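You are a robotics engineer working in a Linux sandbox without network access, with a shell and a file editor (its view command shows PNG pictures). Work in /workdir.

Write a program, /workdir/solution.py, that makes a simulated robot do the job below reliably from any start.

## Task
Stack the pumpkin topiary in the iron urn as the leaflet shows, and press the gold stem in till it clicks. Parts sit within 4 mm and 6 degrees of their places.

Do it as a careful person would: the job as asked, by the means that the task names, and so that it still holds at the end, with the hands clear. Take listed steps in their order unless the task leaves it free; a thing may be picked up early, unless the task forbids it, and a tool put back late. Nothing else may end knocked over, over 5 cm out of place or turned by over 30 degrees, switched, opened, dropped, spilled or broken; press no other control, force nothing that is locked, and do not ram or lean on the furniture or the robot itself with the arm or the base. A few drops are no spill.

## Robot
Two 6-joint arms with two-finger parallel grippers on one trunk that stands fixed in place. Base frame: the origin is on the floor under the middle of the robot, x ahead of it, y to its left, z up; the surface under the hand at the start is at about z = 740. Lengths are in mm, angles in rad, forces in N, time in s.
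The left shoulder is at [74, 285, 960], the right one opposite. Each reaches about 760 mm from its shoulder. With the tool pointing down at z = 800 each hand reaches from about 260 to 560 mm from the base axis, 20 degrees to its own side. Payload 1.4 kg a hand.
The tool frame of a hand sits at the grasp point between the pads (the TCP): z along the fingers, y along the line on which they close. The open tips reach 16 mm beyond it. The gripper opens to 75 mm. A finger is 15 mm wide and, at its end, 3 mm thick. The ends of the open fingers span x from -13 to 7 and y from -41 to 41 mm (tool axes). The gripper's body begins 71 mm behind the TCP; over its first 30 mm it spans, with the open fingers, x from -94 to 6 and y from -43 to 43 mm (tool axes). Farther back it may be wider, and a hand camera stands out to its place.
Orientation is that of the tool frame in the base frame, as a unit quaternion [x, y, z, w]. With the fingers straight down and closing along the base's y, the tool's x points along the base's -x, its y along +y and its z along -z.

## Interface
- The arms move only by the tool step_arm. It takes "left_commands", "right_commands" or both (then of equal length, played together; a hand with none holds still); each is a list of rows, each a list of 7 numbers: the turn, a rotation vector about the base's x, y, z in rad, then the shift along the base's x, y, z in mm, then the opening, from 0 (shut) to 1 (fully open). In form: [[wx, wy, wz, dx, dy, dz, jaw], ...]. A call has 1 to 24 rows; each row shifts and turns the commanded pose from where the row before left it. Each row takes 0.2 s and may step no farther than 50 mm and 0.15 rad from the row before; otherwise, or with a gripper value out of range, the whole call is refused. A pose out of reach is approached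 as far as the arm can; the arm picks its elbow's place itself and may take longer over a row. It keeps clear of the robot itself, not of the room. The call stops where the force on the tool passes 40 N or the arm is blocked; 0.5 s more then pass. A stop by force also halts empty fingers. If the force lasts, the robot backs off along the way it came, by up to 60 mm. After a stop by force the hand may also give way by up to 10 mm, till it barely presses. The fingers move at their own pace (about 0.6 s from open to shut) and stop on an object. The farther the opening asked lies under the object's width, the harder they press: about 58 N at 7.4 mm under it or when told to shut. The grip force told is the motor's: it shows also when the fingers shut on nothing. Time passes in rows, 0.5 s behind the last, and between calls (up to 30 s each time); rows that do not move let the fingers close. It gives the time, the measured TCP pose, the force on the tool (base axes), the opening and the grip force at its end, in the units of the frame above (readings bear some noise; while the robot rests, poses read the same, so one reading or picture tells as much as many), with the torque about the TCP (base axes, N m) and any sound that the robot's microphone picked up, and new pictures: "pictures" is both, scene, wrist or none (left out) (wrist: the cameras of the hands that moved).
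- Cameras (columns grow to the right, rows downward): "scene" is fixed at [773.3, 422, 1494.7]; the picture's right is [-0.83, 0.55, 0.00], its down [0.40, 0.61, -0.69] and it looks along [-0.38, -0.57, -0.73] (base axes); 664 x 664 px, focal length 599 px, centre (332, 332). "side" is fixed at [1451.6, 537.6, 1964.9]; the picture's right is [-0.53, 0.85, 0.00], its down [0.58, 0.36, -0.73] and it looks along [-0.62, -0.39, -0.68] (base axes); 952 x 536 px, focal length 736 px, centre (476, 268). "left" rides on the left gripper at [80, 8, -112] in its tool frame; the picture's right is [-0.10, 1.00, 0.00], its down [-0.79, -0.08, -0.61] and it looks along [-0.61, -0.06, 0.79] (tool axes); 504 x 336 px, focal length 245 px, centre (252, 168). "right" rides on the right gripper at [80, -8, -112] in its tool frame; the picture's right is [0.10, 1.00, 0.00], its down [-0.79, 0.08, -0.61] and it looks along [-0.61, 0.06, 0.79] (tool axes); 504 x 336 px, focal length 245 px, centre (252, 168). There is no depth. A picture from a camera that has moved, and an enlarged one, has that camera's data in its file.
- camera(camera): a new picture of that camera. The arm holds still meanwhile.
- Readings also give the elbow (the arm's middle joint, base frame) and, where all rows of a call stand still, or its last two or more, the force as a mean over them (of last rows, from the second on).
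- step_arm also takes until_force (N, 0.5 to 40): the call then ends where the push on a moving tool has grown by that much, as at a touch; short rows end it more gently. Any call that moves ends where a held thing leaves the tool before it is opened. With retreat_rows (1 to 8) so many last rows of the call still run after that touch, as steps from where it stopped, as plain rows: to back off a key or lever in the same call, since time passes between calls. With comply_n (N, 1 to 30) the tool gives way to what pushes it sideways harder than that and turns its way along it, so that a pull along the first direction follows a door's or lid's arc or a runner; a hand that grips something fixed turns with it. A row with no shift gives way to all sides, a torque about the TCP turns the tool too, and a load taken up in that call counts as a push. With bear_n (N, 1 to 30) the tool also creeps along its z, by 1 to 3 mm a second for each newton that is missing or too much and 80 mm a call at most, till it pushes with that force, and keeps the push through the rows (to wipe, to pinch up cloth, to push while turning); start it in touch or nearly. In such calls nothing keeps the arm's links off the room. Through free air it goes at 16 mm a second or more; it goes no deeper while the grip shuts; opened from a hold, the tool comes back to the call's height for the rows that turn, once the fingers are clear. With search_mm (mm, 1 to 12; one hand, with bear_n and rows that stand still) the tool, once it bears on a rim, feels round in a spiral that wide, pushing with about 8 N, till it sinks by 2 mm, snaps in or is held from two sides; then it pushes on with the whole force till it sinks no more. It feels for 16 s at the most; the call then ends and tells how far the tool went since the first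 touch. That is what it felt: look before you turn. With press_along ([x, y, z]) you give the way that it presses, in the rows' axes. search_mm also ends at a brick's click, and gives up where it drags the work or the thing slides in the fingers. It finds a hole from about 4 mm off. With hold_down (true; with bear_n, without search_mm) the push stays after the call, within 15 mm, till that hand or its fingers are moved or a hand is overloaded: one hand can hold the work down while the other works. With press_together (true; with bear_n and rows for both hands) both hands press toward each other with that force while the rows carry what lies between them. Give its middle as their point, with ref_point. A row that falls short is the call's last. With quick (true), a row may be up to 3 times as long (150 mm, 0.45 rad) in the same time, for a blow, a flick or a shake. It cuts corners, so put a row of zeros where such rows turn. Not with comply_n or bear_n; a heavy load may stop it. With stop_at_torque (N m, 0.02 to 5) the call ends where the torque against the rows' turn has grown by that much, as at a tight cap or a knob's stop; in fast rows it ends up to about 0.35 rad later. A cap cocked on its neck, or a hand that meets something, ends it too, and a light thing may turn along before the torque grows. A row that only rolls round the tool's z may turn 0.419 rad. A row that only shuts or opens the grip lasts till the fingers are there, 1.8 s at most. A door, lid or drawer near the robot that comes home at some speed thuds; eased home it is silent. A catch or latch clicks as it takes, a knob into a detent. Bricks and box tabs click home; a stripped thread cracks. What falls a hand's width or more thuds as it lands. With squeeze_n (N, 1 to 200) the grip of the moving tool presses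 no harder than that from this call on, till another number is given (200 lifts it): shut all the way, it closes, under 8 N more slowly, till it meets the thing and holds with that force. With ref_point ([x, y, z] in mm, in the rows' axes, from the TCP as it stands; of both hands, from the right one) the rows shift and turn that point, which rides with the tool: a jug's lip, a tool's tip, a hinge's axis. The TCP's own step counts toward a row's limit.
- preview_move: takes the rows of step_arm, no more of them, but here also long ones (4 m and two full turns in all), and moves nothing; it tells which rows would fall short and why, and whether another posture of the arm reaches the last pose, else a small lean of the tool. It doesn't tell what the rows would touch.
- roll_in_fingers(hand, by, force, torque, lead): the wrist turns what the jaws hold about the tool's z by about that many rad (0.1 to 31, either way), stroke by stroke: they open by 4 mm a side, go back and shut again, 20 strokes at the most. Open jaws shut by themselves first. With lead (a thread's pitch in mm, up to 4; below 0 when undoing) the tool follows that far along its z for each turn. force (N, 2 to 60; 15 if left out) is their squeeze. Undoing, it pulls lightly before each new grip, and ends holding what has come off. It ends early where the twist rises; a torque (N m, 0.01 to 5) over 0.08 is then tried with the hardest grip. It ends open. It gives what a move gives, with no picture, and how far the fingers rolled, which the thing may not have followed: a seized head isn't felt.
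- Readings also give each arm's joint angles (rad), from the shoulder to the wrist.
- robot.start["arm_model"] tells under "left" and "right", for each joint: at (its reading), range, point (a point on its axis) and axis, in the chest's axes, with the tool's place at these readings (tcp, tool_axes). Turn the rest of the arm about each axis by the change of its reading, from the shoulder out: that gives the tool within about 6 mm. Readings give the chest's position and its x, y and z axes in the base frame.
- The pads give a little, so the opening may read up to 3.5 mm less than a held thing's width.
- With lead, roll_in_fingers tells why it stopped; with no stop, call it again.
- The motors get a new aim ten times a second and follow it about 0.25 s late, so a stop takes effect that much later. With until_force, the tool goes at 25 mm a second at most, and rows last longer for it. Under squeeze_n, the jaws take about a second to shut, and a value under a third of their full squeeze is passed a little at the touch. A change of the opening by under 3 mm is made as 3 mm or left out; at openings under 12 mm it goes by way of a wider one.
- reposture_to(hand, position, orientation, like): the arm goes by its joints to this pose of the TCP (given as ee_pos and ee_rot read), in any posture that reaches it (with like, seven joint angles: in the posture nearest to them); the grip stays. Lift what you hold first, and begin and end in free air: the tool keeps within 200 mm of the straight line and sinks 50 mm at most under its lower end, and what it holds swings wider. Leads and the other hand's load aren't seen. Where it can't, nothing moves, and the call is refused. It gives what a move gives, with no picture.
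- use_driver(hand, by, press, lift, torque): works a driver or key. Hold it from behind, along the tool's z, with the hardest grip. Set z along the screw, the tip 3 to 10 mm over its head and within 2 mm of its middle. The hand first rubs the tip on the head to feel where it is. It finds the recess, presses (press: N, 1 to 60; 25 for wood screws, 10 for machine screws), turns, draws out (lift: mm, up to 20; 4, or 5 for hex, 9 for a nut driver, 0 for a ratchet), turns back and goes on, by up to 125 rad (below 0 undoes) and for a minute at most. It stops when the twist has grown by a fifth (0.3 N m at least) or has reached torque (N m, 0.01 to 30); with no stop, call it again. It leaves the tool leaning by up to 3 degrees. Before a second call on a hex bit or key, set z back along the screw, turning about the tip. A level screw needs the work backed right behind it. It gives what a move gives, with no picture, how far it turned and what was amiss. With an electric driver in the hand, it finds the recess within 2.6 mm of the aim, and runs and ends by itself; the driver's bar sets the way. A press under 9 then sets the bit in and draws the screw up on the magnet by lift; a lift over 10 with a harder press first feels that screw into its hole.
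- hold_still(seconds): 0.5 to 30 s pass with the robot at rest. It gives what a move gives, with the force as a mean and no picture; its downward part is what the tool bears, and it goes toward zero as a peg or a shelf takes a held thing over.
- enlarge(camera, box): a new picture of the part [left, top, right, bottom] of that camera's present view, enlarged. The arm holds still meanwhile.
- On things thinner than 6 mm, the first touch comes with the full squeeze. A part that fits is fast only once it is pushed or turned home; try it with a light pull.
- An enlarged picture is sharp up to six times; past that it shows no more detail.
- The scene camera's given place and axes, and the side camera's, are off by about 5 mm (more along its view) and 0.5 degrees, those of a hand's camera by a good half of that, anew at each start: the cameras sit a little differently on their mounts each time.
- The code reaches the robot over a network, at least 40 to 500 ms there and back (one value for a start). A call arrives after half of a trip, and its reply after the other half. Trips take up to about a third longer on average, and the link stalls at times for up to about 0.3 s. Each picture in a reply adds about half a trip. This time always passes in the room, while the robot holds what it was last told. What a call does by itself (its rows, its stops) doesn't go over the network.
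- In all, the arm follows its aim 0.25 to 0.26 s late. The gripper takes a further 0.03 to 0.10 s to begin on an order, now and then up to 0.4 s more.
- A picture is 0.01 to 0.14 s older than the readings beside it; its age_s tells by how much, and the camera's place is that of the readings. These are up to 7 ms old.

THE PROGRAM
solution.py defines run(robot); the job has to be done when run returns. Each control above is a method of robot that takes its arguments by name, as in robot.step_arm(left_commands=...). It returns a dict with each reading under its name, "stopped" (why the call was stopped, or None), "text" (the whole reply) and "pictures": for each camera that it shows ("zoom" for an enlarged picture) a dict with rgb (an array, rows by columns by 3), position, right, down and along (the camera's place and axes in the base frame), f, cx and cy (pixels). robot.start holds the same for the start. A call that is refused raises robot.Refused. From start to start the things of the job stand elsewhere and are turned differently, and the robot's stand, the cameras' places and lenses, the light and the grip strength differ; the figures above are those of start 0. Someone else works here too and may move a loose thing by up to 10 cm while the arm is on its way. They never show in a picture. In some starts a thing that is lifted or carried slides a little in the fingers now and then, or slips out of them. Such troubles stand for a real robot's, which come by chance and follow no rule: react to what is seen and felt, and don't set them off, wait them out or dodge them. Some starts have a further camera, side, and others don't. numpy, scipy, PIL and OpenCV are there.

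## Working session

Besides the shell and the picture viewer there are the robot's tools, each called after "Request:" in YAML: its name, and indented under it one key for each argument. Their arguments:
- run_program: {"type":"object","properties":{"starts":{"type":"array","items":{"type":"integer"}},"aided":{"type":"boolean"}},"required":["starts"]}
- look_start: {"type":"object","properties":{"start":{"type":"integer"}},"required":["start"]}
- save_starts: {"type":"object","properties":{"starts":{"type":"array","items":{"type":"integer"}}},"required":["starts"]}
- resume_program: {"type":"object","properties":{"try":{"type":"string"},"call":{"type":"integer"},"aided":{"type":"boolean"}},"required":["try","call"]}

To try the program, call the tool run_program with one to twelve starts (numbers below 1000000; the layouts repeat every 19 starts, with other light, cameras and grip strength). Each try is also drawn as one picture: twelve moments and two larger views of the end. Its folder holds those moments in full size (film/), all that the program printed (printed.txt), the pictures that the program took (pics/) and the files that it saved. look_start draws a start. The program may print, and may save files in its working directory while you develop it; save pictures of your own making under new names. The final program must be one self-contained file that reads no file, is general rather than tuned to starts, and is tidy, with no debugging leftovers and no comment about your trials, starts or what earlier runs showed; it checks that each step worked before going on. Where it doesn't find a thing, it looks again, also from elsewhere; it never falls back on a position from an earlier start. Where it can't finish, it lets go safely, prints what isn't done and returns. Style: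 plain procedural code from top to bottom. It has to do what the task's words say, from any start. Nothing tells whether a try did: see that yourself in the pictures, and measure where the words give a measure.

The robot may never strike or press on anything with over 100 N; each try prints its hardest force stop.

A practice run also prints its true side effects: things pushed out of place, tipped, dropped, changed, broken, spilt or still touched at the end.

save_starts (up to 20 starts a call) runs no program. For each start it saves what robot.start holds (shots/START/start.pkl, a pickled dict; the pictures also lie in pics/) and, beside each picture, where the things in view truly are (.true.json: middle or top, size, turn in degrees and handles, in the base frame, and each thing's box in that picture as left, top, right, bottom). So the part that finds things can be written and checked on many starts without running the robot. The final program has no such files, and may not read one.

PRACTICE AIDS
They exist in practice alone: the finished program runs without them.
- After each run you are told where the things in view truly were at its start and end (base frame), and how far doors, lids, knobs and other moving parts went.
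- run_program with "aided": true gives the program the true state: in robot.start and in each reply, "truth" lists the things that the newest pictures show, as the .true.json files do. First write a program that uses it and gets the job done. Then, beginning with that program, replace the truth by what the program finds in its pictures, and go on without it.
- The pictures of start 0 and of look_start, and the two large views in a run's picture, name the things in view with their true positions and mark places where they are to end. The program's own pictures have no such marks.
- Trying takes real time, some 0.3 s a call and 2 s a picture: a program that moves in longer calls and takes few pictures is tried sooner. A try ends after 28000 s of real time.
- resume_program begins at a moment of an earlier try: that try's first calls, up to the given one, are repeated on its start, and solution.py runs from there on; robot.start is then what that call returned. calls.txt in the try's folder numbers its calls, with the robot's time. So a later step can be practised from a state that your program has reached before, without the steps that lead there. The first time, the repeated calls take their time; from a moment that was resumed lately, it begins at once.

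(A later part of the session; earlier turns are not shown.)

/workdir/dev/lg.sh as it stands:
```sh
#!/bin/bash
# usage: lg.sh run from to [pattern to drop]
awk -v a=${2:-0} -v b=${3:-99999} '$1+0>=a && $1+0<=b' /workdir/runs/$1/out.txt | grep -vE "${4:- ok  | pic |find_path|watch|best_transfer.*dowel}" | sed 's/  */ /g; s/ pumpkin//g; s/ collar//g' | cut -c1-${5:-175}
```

```bash
cd /workdir; for s in 5; do t=$(grep "> add_part gold" runs/012_start$s/out.txt | awk '{print $1}'); dev/lg.sh 012_start$s $t 2000 " ok | pic |find_path|watch|best_transfer.*dowel|set_jaw" 150 | head -120; done
```

```text
 667.4 - travel left [ 0.04 -1.06 2.42 0.76 -0.81 -0.98] = True tcp [ 253. 210. 1067.3] F [0.0, -0.6, -0.4] open 64.5 
 667.4 - misfit green 238 = 0.27 P[ 0.4 0.6 237.2]/1/-143 e[ 3. -2.2 -0.6] t0/0 
 667.4 < add_part = True [2.6s]
 667.4 > add_part gold stem 278
 667.4 - best_transfer gold stem (arr(2, 4, 4), [0. 0.]) 10.90 = (4.37, right, P[ 4.1 12.5 9.5]/75/-108, None) 
 667.4 - best_detour gold stem (arr(2, 4, 4), [0. 0.]) 10.90 = (2.40, right, P[ 7.3 10.1 7.2]/65/-126, P[ 480.8 -207.4 749.6]/106/35) [2.1s]
 667.4 > pick right gold stem P[ 7.3 10.1 7.2]/65/-126
 678.1 - travel right [ 0.55 1.12 0.81 1.06 -0.04 -0.34] = True tcp [489.5 -29.8 801.2] F [-2.0, -1.3, -0.2] open 24.8 
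 679.9 - reach right P[490. -33.6 800.5]/172/-173 4 = True miss [ 0.4 0.9 -1.9 0.3 0.2 0.3] 
 684.4 - reach right P[490. -33.6 778.5]/172/-173 2 = True miss [-0.3 0.1 -1.5 -0.2 0.2 -0.2] 
 690.4 - reach right P[489.6 -33.4 760.6]/172/-173 = True miss [-0. 0.1 0.6 0. -0.2 -0. ] 
 696.5 - reach right P[491.6 -32.3 802.1]/172/-173 3 = True miss [-1.1 -1.1 -3.4 -0.1 0.2 -0. ] 
 696.5 < pick = True 
 696.5 > lay_down right gold stem P[ 480.8 -207.4 749.6]/106/35
 699.9 - travel right [ 0.19 0.89 1.29 0.97 -0.19 -0.95] = True tcp [ 490.7 -214.5 790.3] F [0.9, 0.2, -0.1] open 9.5 
 701.9 - reach right P[ 489.6 -215.4 769.5]/170/138 2 = True miss [ 0.6 -0.1 -2.3 0.4 -0. 0.4] 
 701.9 > lower right gold stem P[ 480.8 -207.4 749.6]/106/35 -9
 703.0 step [ 0.5 -0.1 -5.1 0.4 -0. 0.4] F [-0.5, -0.7, -0.4] off [ 1.4 0.1 9. -0.1 -0.4 0.2]
 704.2 step [-1.5 -0.1 -5.1 0.1 0.4 -0.2] F [0.1, 0.2, 0.5] off [ 1.2 -0.9 4.3 -0. -0.4 0.2]
 705.4 step [-1.3 0.9 -4.1 0. 0.5 -0.2] F [-0.6, -0.2, 1.7] off [-0.6 -1. 1. 0.2 0.2 0. ]
 706.5 step [ 0.4 1. -1.5 -0.2 -0.2 -0. ] F [3.0, 0.4, 1.6] off [-0.2 -0.7 1.2 0.2 0.1 -0.2]
 707.7 step [ 0.1 0.8 -1.5 -0.2 -0. 0.2] F [-0.7, -0.4, 1.9] off [-0.7 1. 0.6 0.1 0.1 0.1]
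 707.7 < lower = True off [-0.7 1. 0.6 0.1 0.1 0.1] 
 712.6 - reach right P[ 487.6 -210.8 804.9]/170/138 3 = True miss [-1. 0.1 -0.9 -0.1 0. -0.1] 
 712.6 < lay_down = True 
 721.7 - travel right [ 0.57 -1.1 2.72 0.22 0.51 0.91] = True tcp [ 248.7 -124.5 1045.3] F [-0.4, -0.4, 0.9] open 25.5 
 721.7 - best_transfer gold stem (arr(2, 4, 4), [0. 0.]) 10.90 = (0.92, right, P[ 6.5 8.9 12. ]/85/-126, None) 
 721.7 > pick right gold stem P[ 6.5 8.9 12. ]/85/-126
 730.6 - travel right [ 0.07 1.1 0.93 1.29 0.13 -0.85] = True tcp [ 489.4 -215.7 800.7] F [-0.8, 0.1, 0.0] open 25.5 
 732.2 - reach right P[ 490.5 -218.1 796.8]/168/133 4 = True miss [ 1. -0. 2.5 0.2 -0.4 0.1] 
 735.8 - reach right P[ 490.5 -218.1 774.8]/168/133 2 = True miss [ 0.8 0.6 0.6 0.1 0. -0.1] 
 743.6 - reach right P[ 490.5 -217.9 756.9]/168/133 = True miss [-0. 0.4 -0.5 -0.1 -0.1 0.2] 
 749.8 - reach right P[ 490. -217.5 797.2]/168/133 3 = True miss [ 0.1 0.2 -2.4 0.2 -0.2 -0.2] 
 749.8 < pick = True 
 749.8 > insert right gold stem 278
 749.8 > line_up right gold stem 278
 760.6 - travel right [ 1.25 0.21 2.2 -0.94 -0.8 0.09] = True tcp [ 330.3 105.9 1056.4] F [0.2, 0.8, -1.0] open 10.2 
 761.8 - reach right P[ 327.1 105.7 1054.5]/85/25 2 = True miss [ 0.4 -0. 0.8 0.4 0.1 -0.3] 
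 761.8 - cross_check right gold stem green = [2, 2] 
 764.7 - travel right [ 1.3 0.34 2.1 -1.11 -1.03 0.28] = True tcp [ 325.6 105.3 1054.5] F [0.7, -1.6, 0.4] open 10.2 
 764.7 - reach right P[ 326.2 106.7 1054.4]/82/-11 2 = True miss [ 0.6 1.5 -0. -0.1 -0.2 0.1] 
 764.7 - cross_check right gold stem green = [2, 2] 
 768.0 - reach right P[ 326.2 107.7 1045.5]/83/-20 1 = True miss [ 0.5 -0.4 -0.5 -0.2 0.3 0.2] 
 768.0 - cross_check right gold stem green = [2, 2] 
 768.0 < line_up = P[ 337.3 110.1 1018.2]/0/151 
 776.2 - reach right P[ 326. 107.8 1044. ]/83/-22 0.60 = True miss [ 0.2 0.5 -0.5 -0. 0. 0. ] 
 776.2 > lower right gold stem P[ 337.3 110.1 1018.2]/0/151 10.90
 777.4 step [ 0.1 0.5 -1.9 -0. 0. 0. ] F [0.6, -0.5, 0.0] off [-0. -0.3 13.7 -0.1 -0.1 -0.1]
 778.6 step [ 0. 0.3 -1.9 0.1 0.1 0. ] F [-0.4, -1.0, -0.2] off [-0.2 0.7 12.5 0.1 -0. 0.2]
 779.8 step [ 0.2 -0.6 -1.9 -0.1 0. -0.2] F [0.5, 0.2, 0.4] off [ 0.2 1.2 11.8 0.3 -0.1 0.3]
 780.9 step [-0.2 -1.2 -1.9 -0.3 0.1 -0.3] F [-1.0, -0.5, -0.1] off [ 0.3 0.6 9.9 0.1 -0.1 0.2]
 782.1 step [-0.3 -0.5 -1.9 -0.1 0.1 -0.2] F [0.5, 0.7, -0.4] off [ 0.6 -0.5 7.8 0.3 0.2 -0.3]
 783.3 step [-0.4 0.3 -5. -0.1 -0.1 0.2] F [0.1, 0.4, 1.3] off [-0.8 0.2 3.6 0.1 0.4 -0.1]
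 784.4 step [ 0.4 -0.1 -5. -0. -0.2 0.1] F [0.3, 2.6, 0.5] off [ 0.8 -0.9 1.3 0.4 -0.3 -0.1]
 785.6 step [-0.5 0.5 -4.9 -0.2 0.2 0.1] F [0.7, -1.0, 1.2] off [-0.4 0.8 1.2 1.4 -0.5 0. ]
 786.8 step [ 0.2 -0.4 -4.8 -0.8 0.3 -0. ] F [-0.4, 0.4, 1.9] off [-0.3 1.3 1.2 1.6 -0.5 0.2]
 788.0 step [ 0.2 -0.6 -4.8 -0.9 0.3 -0.1] F [0.2, -1.3, 4.6] off [-0.2 1.5 0.7 1.4 -0.6 0.3]
 789.1 step [ 0.1 -0.7 -4.8 -0.8 0.4 -0.2] F [-0.8, -0.4, 4.0] off [-0.3 2.1 0.4 1.6 -0.7 0.5]
 790.4 step [ 0.2 -1. -4.8 -0.9 0.4 -0.3] F [0.4, -2.7, 4.7] off [-1. 2.6 0.1 1.8 -0.5 0.6]
 791.5 step [ 0.6 -1.3 -4.8 -1.1 0.3 -0.4] F [0.2, -0.9, 6.0] off [ 0.1 1.9 -0.2 1.4 -0.5 0.4]
 792.7 step [-0.1 -1. -4.8 -0.8 0.3 -0.2] F [0.0, -0.6, 5.8] off [ 0.5 1.4 -0.4 1.4 -0.6 0.4]
 793.9 step [-0.3 -0.7 -4.8 -0.8 0.3 -0.2] F [0.1, -0.3, 7.1] off [ 0.7 1.9 -0.9 1.9 -0.4 0.6]
 795.0 step [-0.4 -0.9 -4.8 -1.1 0.2 -0.3] F [-0.8, -1.2, 7.9] off [ 1.2 1.9 -1.2 1.6 -0.3 0.3]
 795.0 !! 561 None ['heard: snap']
 796.3 step [-0.7 -0.9 -4.9 -1. 0.2 -0.2] F [-0.4, -1.1, 8.7] off [ 2.2 1.8 -2.3 1.1 -0.5 -0.1]
 797.5 step [-1.3 -1. -4.9 -0.7 0.3 0.1] F [-0.6, -1.7, 9.1] off [ 0.9 2.5 -2.9 1.1 -0.5 0. ]
 798.6 step [-0.5 -1.4 -4.9 -0.7 0.3 -0. ] F [-0.2, -0.8, 10.0] off [ 0.7 2.7 -3.1 1.3 -0.5 0.1]
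 799.8 step [-0.4 -1.5 -4.9 -0.8 0.3 -0.1] F [-0.8, -1.5, 11.6] off [ 0.5 2.8 -3.7 1.7 -0.3 0.4]
 801.0 step [-0.4 -1.5 -4.9 -1. 0.2 -0.2] F [1.1, -1.9, 11.1] off [ 0.2 2.4 -4.1 1.4 -0.5 0.5]
 802.2 step [-0.1 -1.2 -4.8 -0.8 0.3 -0.3] F [0.7, -3.2, 12.2] off [ 0.2 3.3 -4.4 1.9 -0.5 0.4]
 803.3 step [-0.1 -1.8 -4.8 -1.1 0.3 -0.3] F [0.1, -1.8, 13.8] off [ 0.1 3.8 -4.6 2. -0.3 0.6]
 804.5 step [-0.1 -2. -4.9 -1.2 0.2 -0.4] F [-0.2, -1.6, 14.3] off [ 0.9 5.1 -5. 1.6 -0.5 0.6]
 807.5 step [ 4.3 23. 78.4 16.3 -5. 3.9] F [0.1, -1.3, 0.9] off [ 0.5 5.5 -0. 2.3 -0.8 1. ]
 807.5 < lower = False off [ 0.5 5.5 -0. 2.3 -0.8 1. ] 
 810.2 - reach right P[ 326.4 112.7 1052.2]/82/-5 3 = True miss [-1. 0.5 1.9 0.1 0. 0.2] 
 810.2 > line_up right gold stem 278
 811.4 - reach right P[ 326. 107.8 1054.5]/83/-22 2 = True miss [ 0.4 0. -2.9 -0.5 -0. -0.2] 
 811.4 NO green + sup 0.02 col 0.33 sur 0.3 sh 0.57 e[ 4.2 -0.8 -28.6] t0/2
 811.4 NO gold stem + sup 0.38 col 0.24 sur 3.2 sh 0.81 e[ 3.2 -0.9 0.3] t0/2
 811.4 NO green + sup 0.09 col 0.43 sur 0.2 sh 1.00 e[ 4.3 -0.7 -28.6] t0/3
 811.4 NO green + sup 0.08 col 0.35 sur 5.1 sh 1.00 e[ 4.3 -0.4 -28.7] t0/3
 811.4 NO stem rest + sup 0.47 col 0.38 sur 0.5 sh 0.20 
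 811.4 NO green + sup 0.25 col 0.00 sur 8.5 sh 0.21 e[ 4.4 -0.3 -28.6] t0/3
 811.4 - cross_check right gold stem green = [2, 0] 
 811.4 > find_again urn (left)
 811.4 - seek left urn = False 
 811.4 - seek scene urn = False 
 811.4 - seek side urn = False 
 811.4 < find_again = False 
 811.4 < line_up = None 
 811.4 < insert = False [2.9s]
 811.4 > put_aside right
 817.4 > lay_down right gold stem P[354.4 96.8 749.6]/106/173 4
 817.4 !! 582 stopped in row 24 (right hand): the arm was blocked (forearm on the other arm); the commanded pose is now the measured one ['stops so fa
 823.8 - travel right [ 1.15 1.14 0.91 0.98 -0.44 0.66] = False tcp [386.6 237.6 959.7] F [-3.1, -1.5, 2.4] open 10.0 
 823.8 < lay_down = False 
 823.8 > lay_down right gold stem P[373.8 147.1 749.6]/106/-153 4
 823.8 - travel right [ 1.16 1.02 1.17 0.62 -0.3 1.26] = False tcp [386.6 237.6 959.7] F [-3.1, -1.5, 2.4] open 10.0 [5.9s]
 823.8 < lay_down = False [5.9s]
 823.8 > lay_down right gold stem P[364.1 155. 749.6]/106/-159 12
 823.8 - travel right [ 1.18 1.08 1.01 0.75 -0.34 1.14] = False tcp [386.6 237.6 959.7] F [-3.1, -1.5, 2.4] open 10.0 [5.9s]
 823.8 < lay_down = False [5.9s]
 823.8 > lay_down right gold stem P[356.3 150.8 749.6]/106/-142 30
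 823.8 - travel right [ 1.17 0.87 1.35 0.54 -0.24 1.43] = False tcp [386.6 237.6 959.7] F [-3.1, -1.5, 2.4] open 10.0 [6.3s]
 823.8 < lay_down = False [6.3s]
 823.8 < put_aside = None [18.4s]
 823.8 < add_part = False [24.4s]
 823.8 errors {'left joints': array([ 0.3, -0.3, 0.6, 0.5, -0.6, 0.3]), 'left sag': array([ 0. , 0.5, -0.2, 0.2, 0.8, 0. ]), 'right joints': array([ 0
```

```bash
cd /workdir && grep -h "!!" runs/012_start*/out.txt | sed 's/  */ /g' | cut -c1-150 | head -50; for s in 2 8; do grep -B2 -A1 "snap" runs/012_start$s/out.txt | sed 's/  */ /g' | cut -c1-150; done; for s in 1; do t=$(grep "> add_part gold" runs/012_start$s/out.txt | awk '{print $1}'); dev/lg.sh 012_start$s $t 2000 " ok | pic |find_path|watch|best_transfer.*dowel|set_jaw|step" 170 | head -70; done
```

```text
 670.5 !! 438 None ['left hand out of reach, approached as far as the arm can: row 1 (row 1: joint 6 at its end (1 is at the shoulder); short by 3.0 m
1165.2 !! 1040 None ['heard: snap']
1176.3 !! 1056 None ['heard: thud']
 795.0 !! 561 None ['heard: snap']
 817.4 !! 582 stopped in row 24 (right hand): the arm was blocked (forearm on the other arm); the commanded pose is now the measured one ['stops so fa
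 565.2 !! 430 None ['left hand out of reach, approached as far as the arm can: row 24 (row 24: the arm would meet the other arm; short by 5.0 mm and 0
 571.9 !! 431 None ['left hand out of reach, approached as far as the arm can: row 1 (row 1: the arm would meet the other arm; short by 4.0 mm and 0.0
 573.0 !! 432 None ['left hand out of reach, approached as far as the arm can: row 3 (row 3: the arm would meet the other arm; short by 4.0 mm and 0.0
 388.2 !! 332 None ['left hand out of reach, approached as far as the arm can: row 2 (row 2: the arm would meet the other arm; short by 3.0 mm and 0.0
 654.7 !! 572 None ['heard: snap']
 672.3 !! 590 stopped in row 1 (right hand): the arm was blocked (hand on something outside); the commanded pose is now the measured one ['stops so fa
 673.5 !! 591 None ['stops so far: 1']
 677.3 !! 593 None ['stops so far: 1']
 679.9 !! 594 None ['stops so far: 1']
 682.0 !! 596 None ['stops so far: 1']
 683.9 !! 597 None ['stops so far: 1']
 686.3 !! 599 None ['stops so far: 1']
 688.2 !! 600 None ['stops so far: 1']
 690.2 !! 602 None ['heard: thud, thud, thud', 'stops so far: 1']
 692.3 !! 603 None ['stops so far: 1']
 696.3 !! 605 None ['stops so far: 1']
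 697.6 !! 606 None ['stops so far: 1']
 698.3 !! 607 None ['stops so far: 1']
 699.3 !! 608 None ['stops so far: 1']
 700.2 !! 609 None ['stops so far: 1']
 701.8 !! 610 None ['stops so far: 1']
 703.8 !! 611 None ['stops so far: 1']
 704.5 !! 613 None ['stops so far: 1']
 707.7 !! 616 None ['stops so far: 1']
 711.3 !! 617 None ['stops so far: 1']
 713.4 !! 618 None ['stops so far: 1']
 718.8 !! 619 None ['stops so far: 1']
 721.1 !! 622 None ['stops so far: 1']
 723.0 !! 623 None ['stops so far: 1']
 724.2 !! 624 None ['stops so far: 1']
 724.9 !! 626 None ['stops so far: 1']
 726.5 !! 627 None ['stops so far: 1']
 727.2 !! 628 None ['stops so far: 1']
 732.9 !! 629 None ['stops so far: 1']
 736.5 !! 630 None ['stops so far: 1']
 742.0 !! 631 None ['stops so far: 1']
 744.9 !! 634 None ['stops so far: 1']
 746.6 !! 636 None ['stops so far: 1']
 752.4 !! 637 None ['stops so far: 1']
 755.0 !! 638 None ['stops so far: 1']
 760.5 !! 639 None ['stops so far: 1']
 763.0 !! 641 None ['stops so far: 1']
 764.5 !! 643 None ['stops so far: 1']
 766.0 !! 644 None ['stops so far: 1']
 766.9 !! 645 None ['stops so far: 1']
1164.3 step [ 0.2 -1.8 -4.9 -1.1 0.4 -0.2] F [-0.5, -0.3, 12.0] off [ 0.9 3.5 -5.1 1.8 -0.6 0.3]
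1165.2 step [-0.5 -1.7 -4.9 -1.1 0.4 -0.2] F [-0.3, -0.9, 13.2] off [ 1.7 3.3 -5.6 1.7 -0.6 0.3]
1165.2 !! 1040 None ['heard: snap']
1166.3 step [-1. -1.6 -4.9 -1. 0.4 -0.2] F [-0.6, -1.4, 13.4] off [ 0.9 2.9 -6.2 0.9 -0.7 0.3]
 653.8 step [-0.1 -0.9 -4.8 -0.5 0.8 0. ] F [-1.1, -1.0, 8.7] off [ 2.4 0.9 -3.6 0.7 -1.2 -0. ]
 654.7 step [-1.2 -0.3 -4.8 -0.4 0.7 0. ] F [-0.2, -2.0, 8.8] off [ 2.4 1.8 -3.9 0.9 -1.2 -0. ]
 654.7 !! 572 None ['heard: snap']
 655.7 step [-1.1 -0.8 -4.8 -0.6 0.7 0. ] F [0.1, -0.8, 9.1] off [ 2.8 1.2 -5. 0.8 -1.2 -0.2]
 704.1 - travel right [ 0.44 -1.07 2.56 0.39 0.45 0.26] = True tcp [ 245.6 -146.8 1047.4] F [0.4, 0.0, 1.0] open 65.1 
 704.1 - misfit green 238 = 0.37 P[ 0.6 0.9 237.1]/1/-37 e[-3.6 0.5 -0.8] t0/0 
 704.1 < add_part = True [4.2s]
 704.1 > add_part gold stem 278
 704.1 - best_transfer gold stem (arr(2, 4, 4), [0. 0.]) 10.90 = (inf, None, None, None) 
 704.1 - best_detour gold stem (arr(2, 4, 4), [0. 0.]) 10.90 = (4.01, right, P[5.8 8. 3.3]/45/-126, P[ 494.6 -100.3 749.6]/106/44) 
 704.1 - best_transfer gold stem (arr(42, 4, 4), arr(42,)) 10.90 = (inf, None, None, None) 
 704.1 > pick right gold stem P[5.8 8. 3.3]/45/-126
 716.3 - travel right [0.4 1.23 0.62 0.98 0.49 0.96] = True tcp [564.3 -36.2 802. ] F [-0.7, -0.7, 0.5] open 25.2 
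 716.3 - reach right P[563.9 -36.9 797.9]/149/-97 4 = True miss [-1.1 -0.5 -3.9 -0.4 -1.1 -0.1] 
 718.6 - reach right P[563.9 -36.9 775.9]/149/-97 2 = True miss [ 0.3 0.8 2.4 0.1 -0.7 -0. ] 
 720.7 - reach right P[563.7 -36.9 758. ]/150/-97 = True miss [-0.3 0.3 -0.1 -0.1 -0. -0.1] 
 729.4 - reach right P[562. -49.6 801.8]/150/-97 3 = True miss [-0.4 -1.3 -2.1 -0.1 0.1 -0.3] 
 729.4 < pick = False 
 737.0 - travel right [ 0.95 -1.16 2.73 0.19 -0.16 0.77] = True tcp [ 253.4 -136.8 1047.5] F [0.9, -0.2, 1.2] open 25.5 
 737.0 - best_transfer gold stem (arr(2, 4, 4), [0. 0.]) 10.90 = (inf, None, None, None) 
 737.0 - best_detour gold stem (arr(2, 4, 4), [0. 0.]) 10.90 = (3.27, right, P[5.8 8. 3.3]/45/-126, P[ 535. -138.8 749.6]/106/-172) 
 737.0 > pick right gold stem P[5.8 8. 3.3]/45/-126
 746.3 - travel right [0.41 1.17 0.75 0.89 0.47 0.95] = True tcp [563.1 -36. 800.5] F [-3.6, -1.6, -1.1] open 25.5 
 746.3 - reach right P[563.9 -35.9 797.9]/149/-96 4 = True miss [ 0.8 0.1 -2.6 -0.4 -0.9 0.7] 
 748.5 - reach right P[563.9 -35.9 775.9]/149/-96 2 = True miss [ 0.2 0.3 0.9 0.1 -0.7 0.2] 
 754.1 - reach right P[563.8 -36. 758.2]/150/-96 = True miss [ 0. 0.6 0.3 -0. 0. 0. ] 
 763.1 - reach right P[561.9 -47.7 802.2]/150/-96 3 = True miss [-0.7 0.1 -1.9 -0. 0.1 0. ] 
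 763.1 < pick = False 
 770.6 - travel right [ 0.77 -1.02 2.43 0.5 0.05 0.5 ] = True tcp [ 244.9 -146.1 1078. ] F [0.8, -0.3, 0.9] open 25.5 
 770.6 - best_transfer gold stem (arr(2, 4, 4), [0. 0.]) 10.90 = (6.01, right, P[10.7 7.7 9.5]/75/-144, None) 
 770.6 - best_detour gold stem (arr(2, 4, 4), [0. 0.]) 10.90 = (3.14, right, P[6.3 8.6 4.2]/50/-126, P[ 477.2 -198.2 749.6]/106/96) 
 770.6 > pick right gold stem P[6.3 8.6 4.2]/50/-126
 780.5 - travel right [0.44 1.24 0.58 1.01 0.38 0.95] = True tcp [562.8 -32.7 801.3] F [-2.6, -0.4, -0.2] open 25.5 
 780.5 - reach right P[566.3 -34.3 799.2]/156/-95 4 = False miss [ 3.6 -1.6 -2. -1.9 0.9 1.9] 
 780.5 < pick = False 
 788.8 - travel right [ 0.46 -1.05 2.52 0.43 0.41 0.41] = True tcp [ 251.2 -154.6 1051.8] F [0.0, 0.0, 0.6] open 25.5 
 788.8 - best_transfer gold stem (arr(2, 4, 4), [0. 0.]) 10.90 = (inf, None, None, None) 
 788.8 - best_detour gold stem (arr(2, 4, 4), [0. 0.]) 10.90 = (3.43, right, P[5.8 8. 3.3]/45/-126, P[ 501.2 -204.6 749.6]/106/48) 
 788.8 > pick right gold stem P[5.8 8. 3.3]/45/-126
 798.4 - travel right [0.42 1.21 0.65 0.96 0.44 0.99] = True tcp [566.2 -33. 803.9] F [-0.9, -1.0, 0.4] open 25.5 
 800.3 - reach right P[566.2 -35.6 798.9]/152/-95 4 = True miss [ 0.3 -0.2 3. 0.2 -0.3 -0.3] 
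 809.8 - reach right P[566.2 -35.6 776.9]/152/-95 2 = True miss [-1.2 0.6 2.2 -0.1 0.2 0.2] 
 813.0 - reach right P[566.3 -35.6 758.6]/152/-95 = True miss [-0.1 0.1 0.8 0. -0.1 0.1] 
 823.0 - reach right P[564.5 -46.4 803.1]/152/-95 3 = True miss [ 1. 1.3 2.2 0.1 0. -0.3] 
 823.0 < pick = False 
 831.0 - travel right [ 0.51 -1.2 2.62 0.42 0.34 0.31] = True tcp [ 235.4 -154.8 1045.1] F [-0.1, 0.3, -0.5] open 25.5 
 831.0 - best_transfer gold stem (arr(2, 4, 4), [0. 0.]) 10.90 = (inf, None, None, None) 
 831.0 - best_detour gold stem (arr(2, 4, 4), [0. 0.]) 10.90 = (3.82, right, P[5.8 8. 3.3]/45/-126, P[ 462.7 -133.1 749.6]/106/84) 
 831.0 > pick right gold stem P[5.8 8. 3.3]/45/-126
 841.0 - travel right [0.42 1.22 0.63 0.98 0.44 0.99] = True tcp [566.9 -34.1 802.5] F [2.6, 0.9, 0.6] open 25.5 
 841.0 - reach right P[565.9 -35.6 799.1]/152/-94 4 = True miss [-0.9 -1.5 -3.3 -0.7 0.3 1.2] 
 843.3 - reach right P[565.9 -35.6 777.1]/152/-94 2 = True miss [-0.1 0.1 -1.2 -0.1 -0.2 0. ] 
 845.6 - reach right P[566.1 -35.6 758.7]/152/-94 = True miss [ 0.4 0.3 0.8 0.1 -0.2 -0.2] 
 854.4 - reach right P[564.7 -46.3 802.4]/152/-94 3 = True miss [-0.6 0.8 -1.3 -0.1 0.1 -0.2] 
 854.4 < pick = False 
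 861.4 - travel right [ 0.32 -0.87 2.52 0.28 0.63 0.51] = True tcp [ 286.5 -143.6 1057.3] F [0.6, -0.8, 0.1] open 25.5 
 861.4 - best_transfer gold stem (arr(2, 4, 4), [0. 0.]) 10.90 = (inf, None, None, None) 
 861.4 - best_detour gold stem (arr(2, 4, 4), [0. 0.]) 10.90 = (3.65, right, P[5.8 8. 3.3]/45/-126, P[ 486.6 -173.8 749.6]/106/54) 
 861.4 > pick right gold stem P[5.8 8. 3.3]/45/-126
 870.2 - travel right [0.42 1.24 0.6 1. 0.43 1. ] = True tcp [565.3 -35.7 802. ] F [0.7, 0.4, 0.1] open 25.5 
 870.2 - reach right P[564.6 -34.2 799.2]/152/-95 4 = True miss [-0.7 1.6 -2.7 -0.5 -0. -0.4] 
 872.5 - reach right P[564.6 -34.2 777.2]/152/-95 2 = True miss [-0.4 -0.1 0.9 0.2 -0.3 -0.5] 
 882.7 - reach right P[564.7 -33.8 758.9]/152/-95 = True miss [-0.1 -0.2 0.6 0. 0. -0.1] 
 891.3 - reach right P[562. -45.1 802.5]/151/-95 3 = True miss [ 0.6 0.7 0.5 0.2 -0.3 0. ] 
 891.3 < pick = False 
 898.2 - travel right [ 0.37 -0.93 2.66 0.1 0.58 0.61] = True tcp [ 291.3 -139. 1045.9] F [-0.1, 0.9, -0.2] open 25.2 
 898.2 - best_transfer gold stem (arr(2, 4, 4), [0. 0.]) 10.90 = (inf, None, None, None) 
 898.2 - best_detour gold stem (arr(2, 4, 4), [0. 0.]) 10.90 = (3.58, right, P[5.8 8. 3.3]/45/-126, P[ 539.3 -145.2 749.6]/106/-178) 
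 898.2 > pick right gold stem P[5.8 8. 3.3]/45/-126
 907.0 - travel right [0.42 1.19 0.7 0.92 0.43 0.98] = True tcp [566.1 -34. 797.8] F [-4.4, -2.5, 0.0] open 25.2 
 907.0 - reach right P[564. -34.2 798.6]/151/-94 4 = True miss [-2.1 -0.2 0.7 -0.4 -0.9 0.6] 
 910.4 - reach right P[564. -34.2 776.6]/151/-94 2 = True miss [-0.5 -0.8 -0.6 0.3 0.2 -0.3] 
 917.4 - reach right P[564. -34.1 758.9]/151/-94 = True miss [ 0.2 -0.1 0.8 0. -0. 0. ] 
 926.0 - reach right P[560.7 -45.6 803.6]/151/-94 3 = True miss [ 0.4 0.4 1.1 -0.1 -0.3 0.3] 
```

```bash
cd /workdir && grep -E "set_jaw right 0" runs/012_start1/out.txt | sed 's/  */ /g' | cut -c1-130; grep -hE "set_jaw \w+ 0" runs/012_start{2,5,8,12}/out.txt | awk '{print $1,$NF}' | tr '\n' ';'; echo; for r in 1 2 5 7 8 12; do echo "== $r"; grep -E "> add_part|< (pick|insert|line_up|lower|lay_down) = (False|None)|misfit|find_again =" runs/012_start$r/out.txt | awk '{ if ($2==">") printf "\n%d %s:", $1, $4; else if ($3=="misfit") printf " m%s", $8; else printf " %s@%d%s", $3,$1, ($3=="find_again"?$5:"")}' | tr '\n' '|' ; echo; done
```

```text
 55.2 - set_jaw right 0 = None tcp [ 405.9 -202. 784.4] F [0.2, 0.4, 1.4] open 8.8 
 194.6 - set_jaw right 0 = None tcp [ 605.4 -153. 772. ] F [-2.2, -0.6, 0.7] open 63.0 
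 265.8 - set_jaw right 0 = None tcp [ 388.1 -152.4 784.6] F [0.1, -0.6, 0.5] open 8.8 
 476.5 - set_jaw right 0 = None tcp [ 416.3 -254. 783.1] F [-0.8, -0.8, 0.4] open 8.8 
 653.5 - set_jaw right 0 = None tcp [498.8 -93. 764.7] F [-0.1, 0.1, 1.4] open 44.1 
 722.6 - set_jaw right 0 = None tcp [563.9 -37.2 757.2] F [1.3, 0.7, 1.3] open 18.5 
 756.0 - set_jaw right 0 = None tcp [564.3 -35.8 757.8] F [-0.3, -0.6, 0.3] open 18.5 
 814.9 - set_jaw right 0 = None tcp [566. -36.1 757.3] F [1.0, 0.6, 1.1] open 18.5 
 847.5 - set_jaw right 0 = None tcp [566. -35.5 757.7] F [-1.9, -0.8, 1.0] open 18.5 
 884.6 - set_jaw right 0 = None tcp [564.6 -33.9 757.1] F [1.1, 0.5, 0.5] open 18.2 
 919.4 - set_jaw right 0 = None tcp [563.2 -34.5 758.7] F [-2.2, -2.7, -0.3] open 18.2 
 962.6 - set_jaw right 0 = None tcp [563. -33.8 759.8] F [1.6, -0.2, 0.7] open 17.8 
1000.6 - set_jaw right 0 = None tcp [564.2 -36.7 757.8] F [-0.4, -0.1, 0.5] open 18.5 
1034.5 - set_jaw right 0 = None tcp [563.2 -40.5 757.3] F [-0.6, -0.5, 0.2] open 18.5 
48.9 8.8;92.7 34.0;146.4 63.6;209.8 8.8;254.6 33.7;311.8 53.4;401.8 8.8;449.8 33.7;513.6 44.5;570.2 10.5;789.0 10.5;1034.9 10.5;57.5 8.8;127.8 33.5;201.0 63.2;259.4 8.8;319.1 33.5;385.8 53.0;489.6 8.8;553.7 33.5;621.9 44.5;692.2 9.5;745.3 10.5;44.2 8.8;104.4 33.7;163.1 63.4;214.3 8.8;269.1 33.9;339.3 53.5;411.0 8.8;462.8 33.7;526.5 44.0;576.2 9.9;773.1 10.3;59.8 9.0;121.4 33.8;199.7 63.2;266.8 8.8;328.1 33.6;407.9 53.6;478.6 8.8;537.2 33.8;602.9 44.2;702.9 10.8;1028.6 18.4;1063.7 18.4;1097.8 18.4;1127.6 18.4;1187.7 18.4;1219.8 18.4;1251.2 18.4;
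== 1
|37 second: m0.20|97 red: m0.25|175 orange: m0.26|248 third: m0.31|310 yellow: m0.30|378 white: m0.19|460 first: m0.33|525 brown: m0.32|597 green: pick@627 m0.37|704 gold: pick@729 pick@763 pick@780 pick@823 pick@854 pick@891 pick@926 pick@969 pick@1007 pick@1041
== 2
|29 third: m0.17|82 red: m0.09|132 orange: m0.31|189 second: m0.26|238 yellow: m0.12|298 white: m0.17|350 first: pick@377 m0.24|434 brown: m0.34|498 green: m0.28|550 gold: lower@622 lower@673 lower@708 lower@747 insert@749 lower@834 lower@867 lower@907 lower@940 lower@981 insert@984 lower@1091 lower@1134 lower@1169 find_again@1172False line_up@1172 insert@1172 find_again@1202False
== 5
|29 third: m0.36|91 red: find_again@98True pick@98 m0.24|187 orange: m0.30|242 first: m0.38|305 yellow: m0.28|368 white: m0.28|434 second: pick@465 m0.28|531 brown: m0.29|599 green: m0.27|667 gold: lower@807 find_again@811False line_up@811 insert@811 lay_down@823 lay_down@823 lay_down@823 lay_down@823
== 7
|34 third: find_again@42True pick@42 m0.25|107 red: m0.22|172 orange: m0.26|232 second: find_again@240True pick@240 m0.49|306 yellow: m0.46|374 white: m0.26|437 first: pick@462 pick@485 pick@507 pick@533 pick@560 pick@574 pick@609 pick@639 pick@667 pick@701
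== 8
|26 second: m0.17|84 red: m0.18|143 orange: m0.22|199 third: m0.28|251 yellow: m0.50|320 white: m0.28|375 first: pick@389 m0.31|447 brown: m0.44|506 green: m0.22|560 gold: lower@623 lower@659 find_again@663False line_up@663 insert@663 lay_down@673 lay_down@679 lay_down@683 lay_down@688 lay_down@692 find_again@707True pick@727 pick@746 find_again@787True line_up@787 find_again@791True line_up@791 find_again@791True line_up@791 find_again@791True line_up@791 find_again@800True line_up@800 insert@800
== 12
|39 third: m0.09|105 red: m0.24|180 orange: m0.33|249 second: m0.24|314 yellow: m0.28|384 white: m0.40|464 first: m0.29|523 brown: m0.39|585 green: m0.38|649 gold: pick@675 lower@783 lower@832 lower@884 lower@933 lower@979 insert@982 pick@1034 pick@1070 pick@1103 pick@1133 pick@1162 pick@1194 pick@1225 pick@1257
```

```bash
cd /workdir && for r in 2 8 12; do t=$(grep "> add_part gold" runs/012_start$r/out.txt | awk '{print $1}'); dev/lg.sh 012_start$r $t 2000 "xxxx" 150 | grep -B2 "< lower" | grep -v "^--" | awk 'NR%3==1'; echo; done; dev/lg.sh 012_start12 745 785 "pic|ok  *(red|yel|whi|ora|bro|dow)" 150
```

```text
 619.1 step [-0.4 -1.5 -4.9 -0.8 0.4 -0.1] F [-1.0, -0.1, 6.8] off [ 0.9 2.8 -3.6 1.1 -0.7 0.1]
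 670.4 step [-0.1 -1.2 -4.8 -0.7 0.4 -0.1] F [0.3, 0.0, 7.6] off [-0.1 3.2 -3.1 1.2 -0.5 0.3]
 705.8 step [-0.6 -1. -4.8 -0.8 0.6 -0.1] F [-1.7, -1.2, 7.2] off [ 1.1 2.7 -4.2 1.1 -0.7 0.1]
 744.7 step [-0.9 -0.9 -4.8 -0.7 0.5 0. ] F [-0.2, 0.0, 8.1] off [ 1.4 1.4 -4.1 1.1 -0.8 0.1]
 762.9 step [ 0. 0.9 -4.8 -0.2 -0.8 0.3] F [0.4, 0.5, -0.2] off [ 2.1 -0. 3.9 0.1 -0.2 -0.2]
 832.1 step [-0.2 -1.2 -4.9 -0.7 0.3 -0.1] F [-1.0, -1.1, 8.8] off [ 1.3 2.1 -3.7 1.2 -0.6 0.3]
 864.7 step [-0.8 -1.2 -4.8 -0.9 0.4 -0.1] F [-0.4, -2.5, 9.4] off [ 0.6 3.5 -3.8 1.1 -0.8 0.2]
 905.2 step [-0.4 -1.2 -4.9 -0.7 0.4 -0.1] F [-0.5, 0.0, 8.4] off [ 2. 1.8 -4.2 1.1 -0.8 0.1]
 938.2 step [-0. -1.3 -4.9 -0.7 0.4 -0.1] F [-0.7, -2.0, 10.0] off [ 0.6 2.3 -4.9 1.1 -0.6 0.2]
 978.8 step [-0.7 -0.7 -4.8 -0.7 0.5 -0.1] F [-1.4, -0.8, 9.2] off [ 0.5 2.4 -4.9 1.4 -0.9 0.2]
1003.2 step [-0.4 0. -1.5 0.1 -0.1 -0.1] F [1.2, 1.1, 0.5] off [ 1. -0.3 1.6 -0.1 -0. 0.1]
1089.2 step [-0.4 -1.5 -4.8 -1. 0.5 -0. ] F [-1.2, -1.3, 12.6] off [ 0.6 3.4 -5.1 1.6 -0.8 0.1]
1131.9 step [-0.4 -1.4 -4.9 -1.1 0.4 0. ] F [-0.2, -0.8, 12.2] off [ 1.6 3.4 -5.4 1.8 -0.7 0.2]
1166.3 step [-1. -1.6 -4.9 -1. 0.4 -0.2] F [-0.6, -1.4, 13.4] off [ 0.9 2.9 -6.2 0.9 -0.7 0.3]
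1193.2 step [-0.9 1. -1.4 0.5 -0.1 0.2] F [3.9, 1.3, 2.6] off [ 2.1 -0.7 -0.3 -0.2 -0.5 0. ]

 620.8 step [-1.2 -0.6 -4.8 -0.6 0.8 0.1] F [0.1, 0.1, 8.9] off [ 1.9 2.3 -4.2 0.7 -1.3 -0. ]
 656.7 step [-1.4 -0.5 -4.8 -0.5 0.7 0.1] F [-0.8, -2.5, 9.4] off [ 1.7 1.1 -5.3 1. -1.4 -0.1]
 699.3 !! 608 None ['stops so far: 1']

 780.4 step [-1.8 0.4 -4.8 0.3 0.8 0. ] F [-0.9, 0.6, 8.9] off [ 3.3 -1. -3.1 -0.5 -1.4 0. ]
 828.9 step [-1.7 1.1 -4.9 0.3 0.7 -0.1] F [-1.2, -0.1, 8.3] off [ 3.1 -0.5 -3.3 -0.6 -1.4 0.2]
 881.8 step [-1.6 0.8 -4.9 0.2 0.8 0. ] F [0.4, 0.4, 8.2] off [ 3.1 0. -4. -0.4 -1.4 -0. ]
 930.4 step [-1.5 0.4 -4.9 0.2 0.8 0. ] F [-1.7, 0.1, 9.1] off [ 3.3 -0.8 -4. -0.4 -1.5 0.1]
 975.9 step [-1.5 0.4 -4.9 0.2 0.8 -0.1] F [-1.1, 0.7, 9.6] off [ 3.1 -1.2 -4.6 -0.4 -1.6 0.1]
 997.0 step [ 0.5 0.6 -5. 0.2 -0. 0. ] F [-0.9, -0.1, 0.4] off [ 0.7 0.8 3.9 -0.2 -0.2 0. ]

 747.3 - reach left P[ 507.5 96.8 1046.2]/93/-142 0.60 = True miss [-0.1 -0.8 -0.8 -0.1 -0. -0.5] 
 747.3 > lower left gold stem P[ 517.6 88.8 1018.2]/0/94 10.90
 748.7 step [-0.1 -0.8 -2. -0.1 -0. -0.5] F [-1.1, -0.9, 0.9] off [ 0.4 -0.2 16.1 -0.1 -0.4 -0.2]
 750.0 step [-0.3 0.2 -1.9 0.1 0.4 0.2] F [-0.6, -0.5, 0.4] off [ 0.2 -0.6 14.4 -0. -0.4 -0.3]
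 751.2 step [-0.1 0.6 -1.9 0. 0.4 0.3] F [-1.0, 0.4, -0.8] off [-0.4 0.3 11.8 -0.1 0.2 0.4]
 752.6 step [ 0.4 -0.2 -2. 0.1 -0.2 -0.4] F [-0.4, -0.4, 0.3] off [-0.6 -0.5 11. -0.1 0.2 -0.1]
 753.9 step [ 0.5 0.5 -2. 0.1 -0.2 0.1] F [-1.2, -0.3, 0.1] off [ 0.1 -0.4 8.9 0.2 0.1 -0.2]
 755.2 step [-0.2 0.4 -2.1 -0.2 -0.1 0.2] F [-0.2, -0.3, 1.4] off [ 0.5 -0. 8.2 -0. -0.5 -0.1]
 756.6 step [-0.5 -0. -1.9 0. 0.5 0.1] F [-0.5, -0.1, 0.7] off [ 0.9 -0.1 7.7 -0.2 -0.4 0.1]
 757.8 step [-0.5 0. -5. 0.1 0.3 -0. ] F [-1.1, 0.1, 0.8] off [ 0.9 -0.5 7.5 -0.3 -1. 0.1]
 759.1 step [-0.4 0.3 -4.9 0.2 0.6 -0.1] F [-0.2, -0.1, 0.4] off [ 1. -0. 0.1 -0.1 -0.1 -0. ]
 760.5 step [-0.6 -0. -5. 0.1 0.1 0. ] F [-1.1, 0.1, 0.4] off [ 0.9 0.1 0.1 -0.3 -0.9 -0.1]
 762.0 step [-0.4 -0.1 -4.9 0.2 0.6 0. ] F [-0.1, 0.4, 0.5] off [ 0.2 -1.2 0. -0.4 -1.1 -0.2]
 763.3 step [-0. 0.6 -4.9 0.2 0.7 0.1] F [-0.8, 0.1, 1.4] off [ 1.1 -0.2 -0.3 -0.4 -1.1 -0. ]
 764.6 step [-0.6 0. -4.9 0.2 0.6 0. ] F [-0.9, 0.6, 2.5] off [ 1.9 -0.3 -0.6 -0.4 -1.1 0.1]
 765.9 step [-1. 0.1 -4.9 0.2 0.7 -0.1] F [0.1, 0.7, 3.4] off [ 2.1 -0.1 -0.7 -0.5 -1.3 0.1]
 767.3 step [-1.1 -0. -4.8 0.3 0.8 -0. ] F [-0.8, 0.3, 3.4] off [ 1.6 -2.1 -0.8 -0.6 -1.5 -0.2]
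 768.6 step [-0.8 1.1 -4.8 0.4 0.9 0.1] F [0.1, 0.2, 4.1] off [ 2.5 -0.6 -0.9 -0.4 -1.6 -0.1]
 770.0 step [-1.3 0.3 -4.8 0.3 0.9 0. ] F [-0.5, 0.6, 4.6] off [ 2.4 -1.4 -1.2 -0.5 -1.4 -0.1]
 771.2 step [-1.3 0.7 -4.8 0.3 0.8 0. ] F [-1.2, 0.5, 4.6] off [ 2.5 -1.4 -1.5 -0.5 -1.3 0.1]
 772.5 step [-1.3 0.8 -4.8 0.3 0.8 -0. ] F [-1.8, 2.1, 5.0] off [ 2.3 -1.8 -1.7 -0.4 -1.4 -0.1]
 773.8 step [-1.2 1. -4.8 0.2 0.8 0.1] F [0.5, -0.1, 6.6] off [ 2.6 0.1 -1.9 -0.6 -1.6 0.1]
 775.1 step [-1.3 -0.1 -4.8 0.4 0.9 -0.1] F [-0.4, 0.0, 6.9] off [ 2.8 -1.1 -2.4 -0.6 -1.2 -0. ]
 776.5 step [-1.5 0.5 -4.8 0.3 0.7 0. ] F [-0.3, 0.6, 7.4] off [ 3. -1.3 -2.6 -0.5 -1.3 -0.1]
 777.8 step [-1.7 0.7 -4.8 0.3 0.8 0. ] F [0.0, -0.4, 7.4] off [ 2.7 -1.9 -2.8 -0.5 -1.3 -0.1]
 779.1 step [-1.5 1. -4.8 0.3 0.8 0. ] F [-1.1, -0.3, 7.8] off [ 3.2 -0.8 -3.1 -0.5 -1.3 -0.1]
 780.4 step [-1.8 0.4 -4.8 0.3 0.8 0. ] F [-0.9, 0.6, 8.9] off [ 3.3 -1. -3.1 -0.5 -1.4 0. ]
 783.5 step [ 20.8 -9.1 79.6 -5.2 -14.6 -0.6] F [-0.7, 0.5, -0.3] off [ 2.5 -2.4 0.6 -0.7 -2.4 -0.4]
 783.5 < lower = False off [ 2.5 -2.4 0.6 -0.7 -2.4 -0.4] 
```

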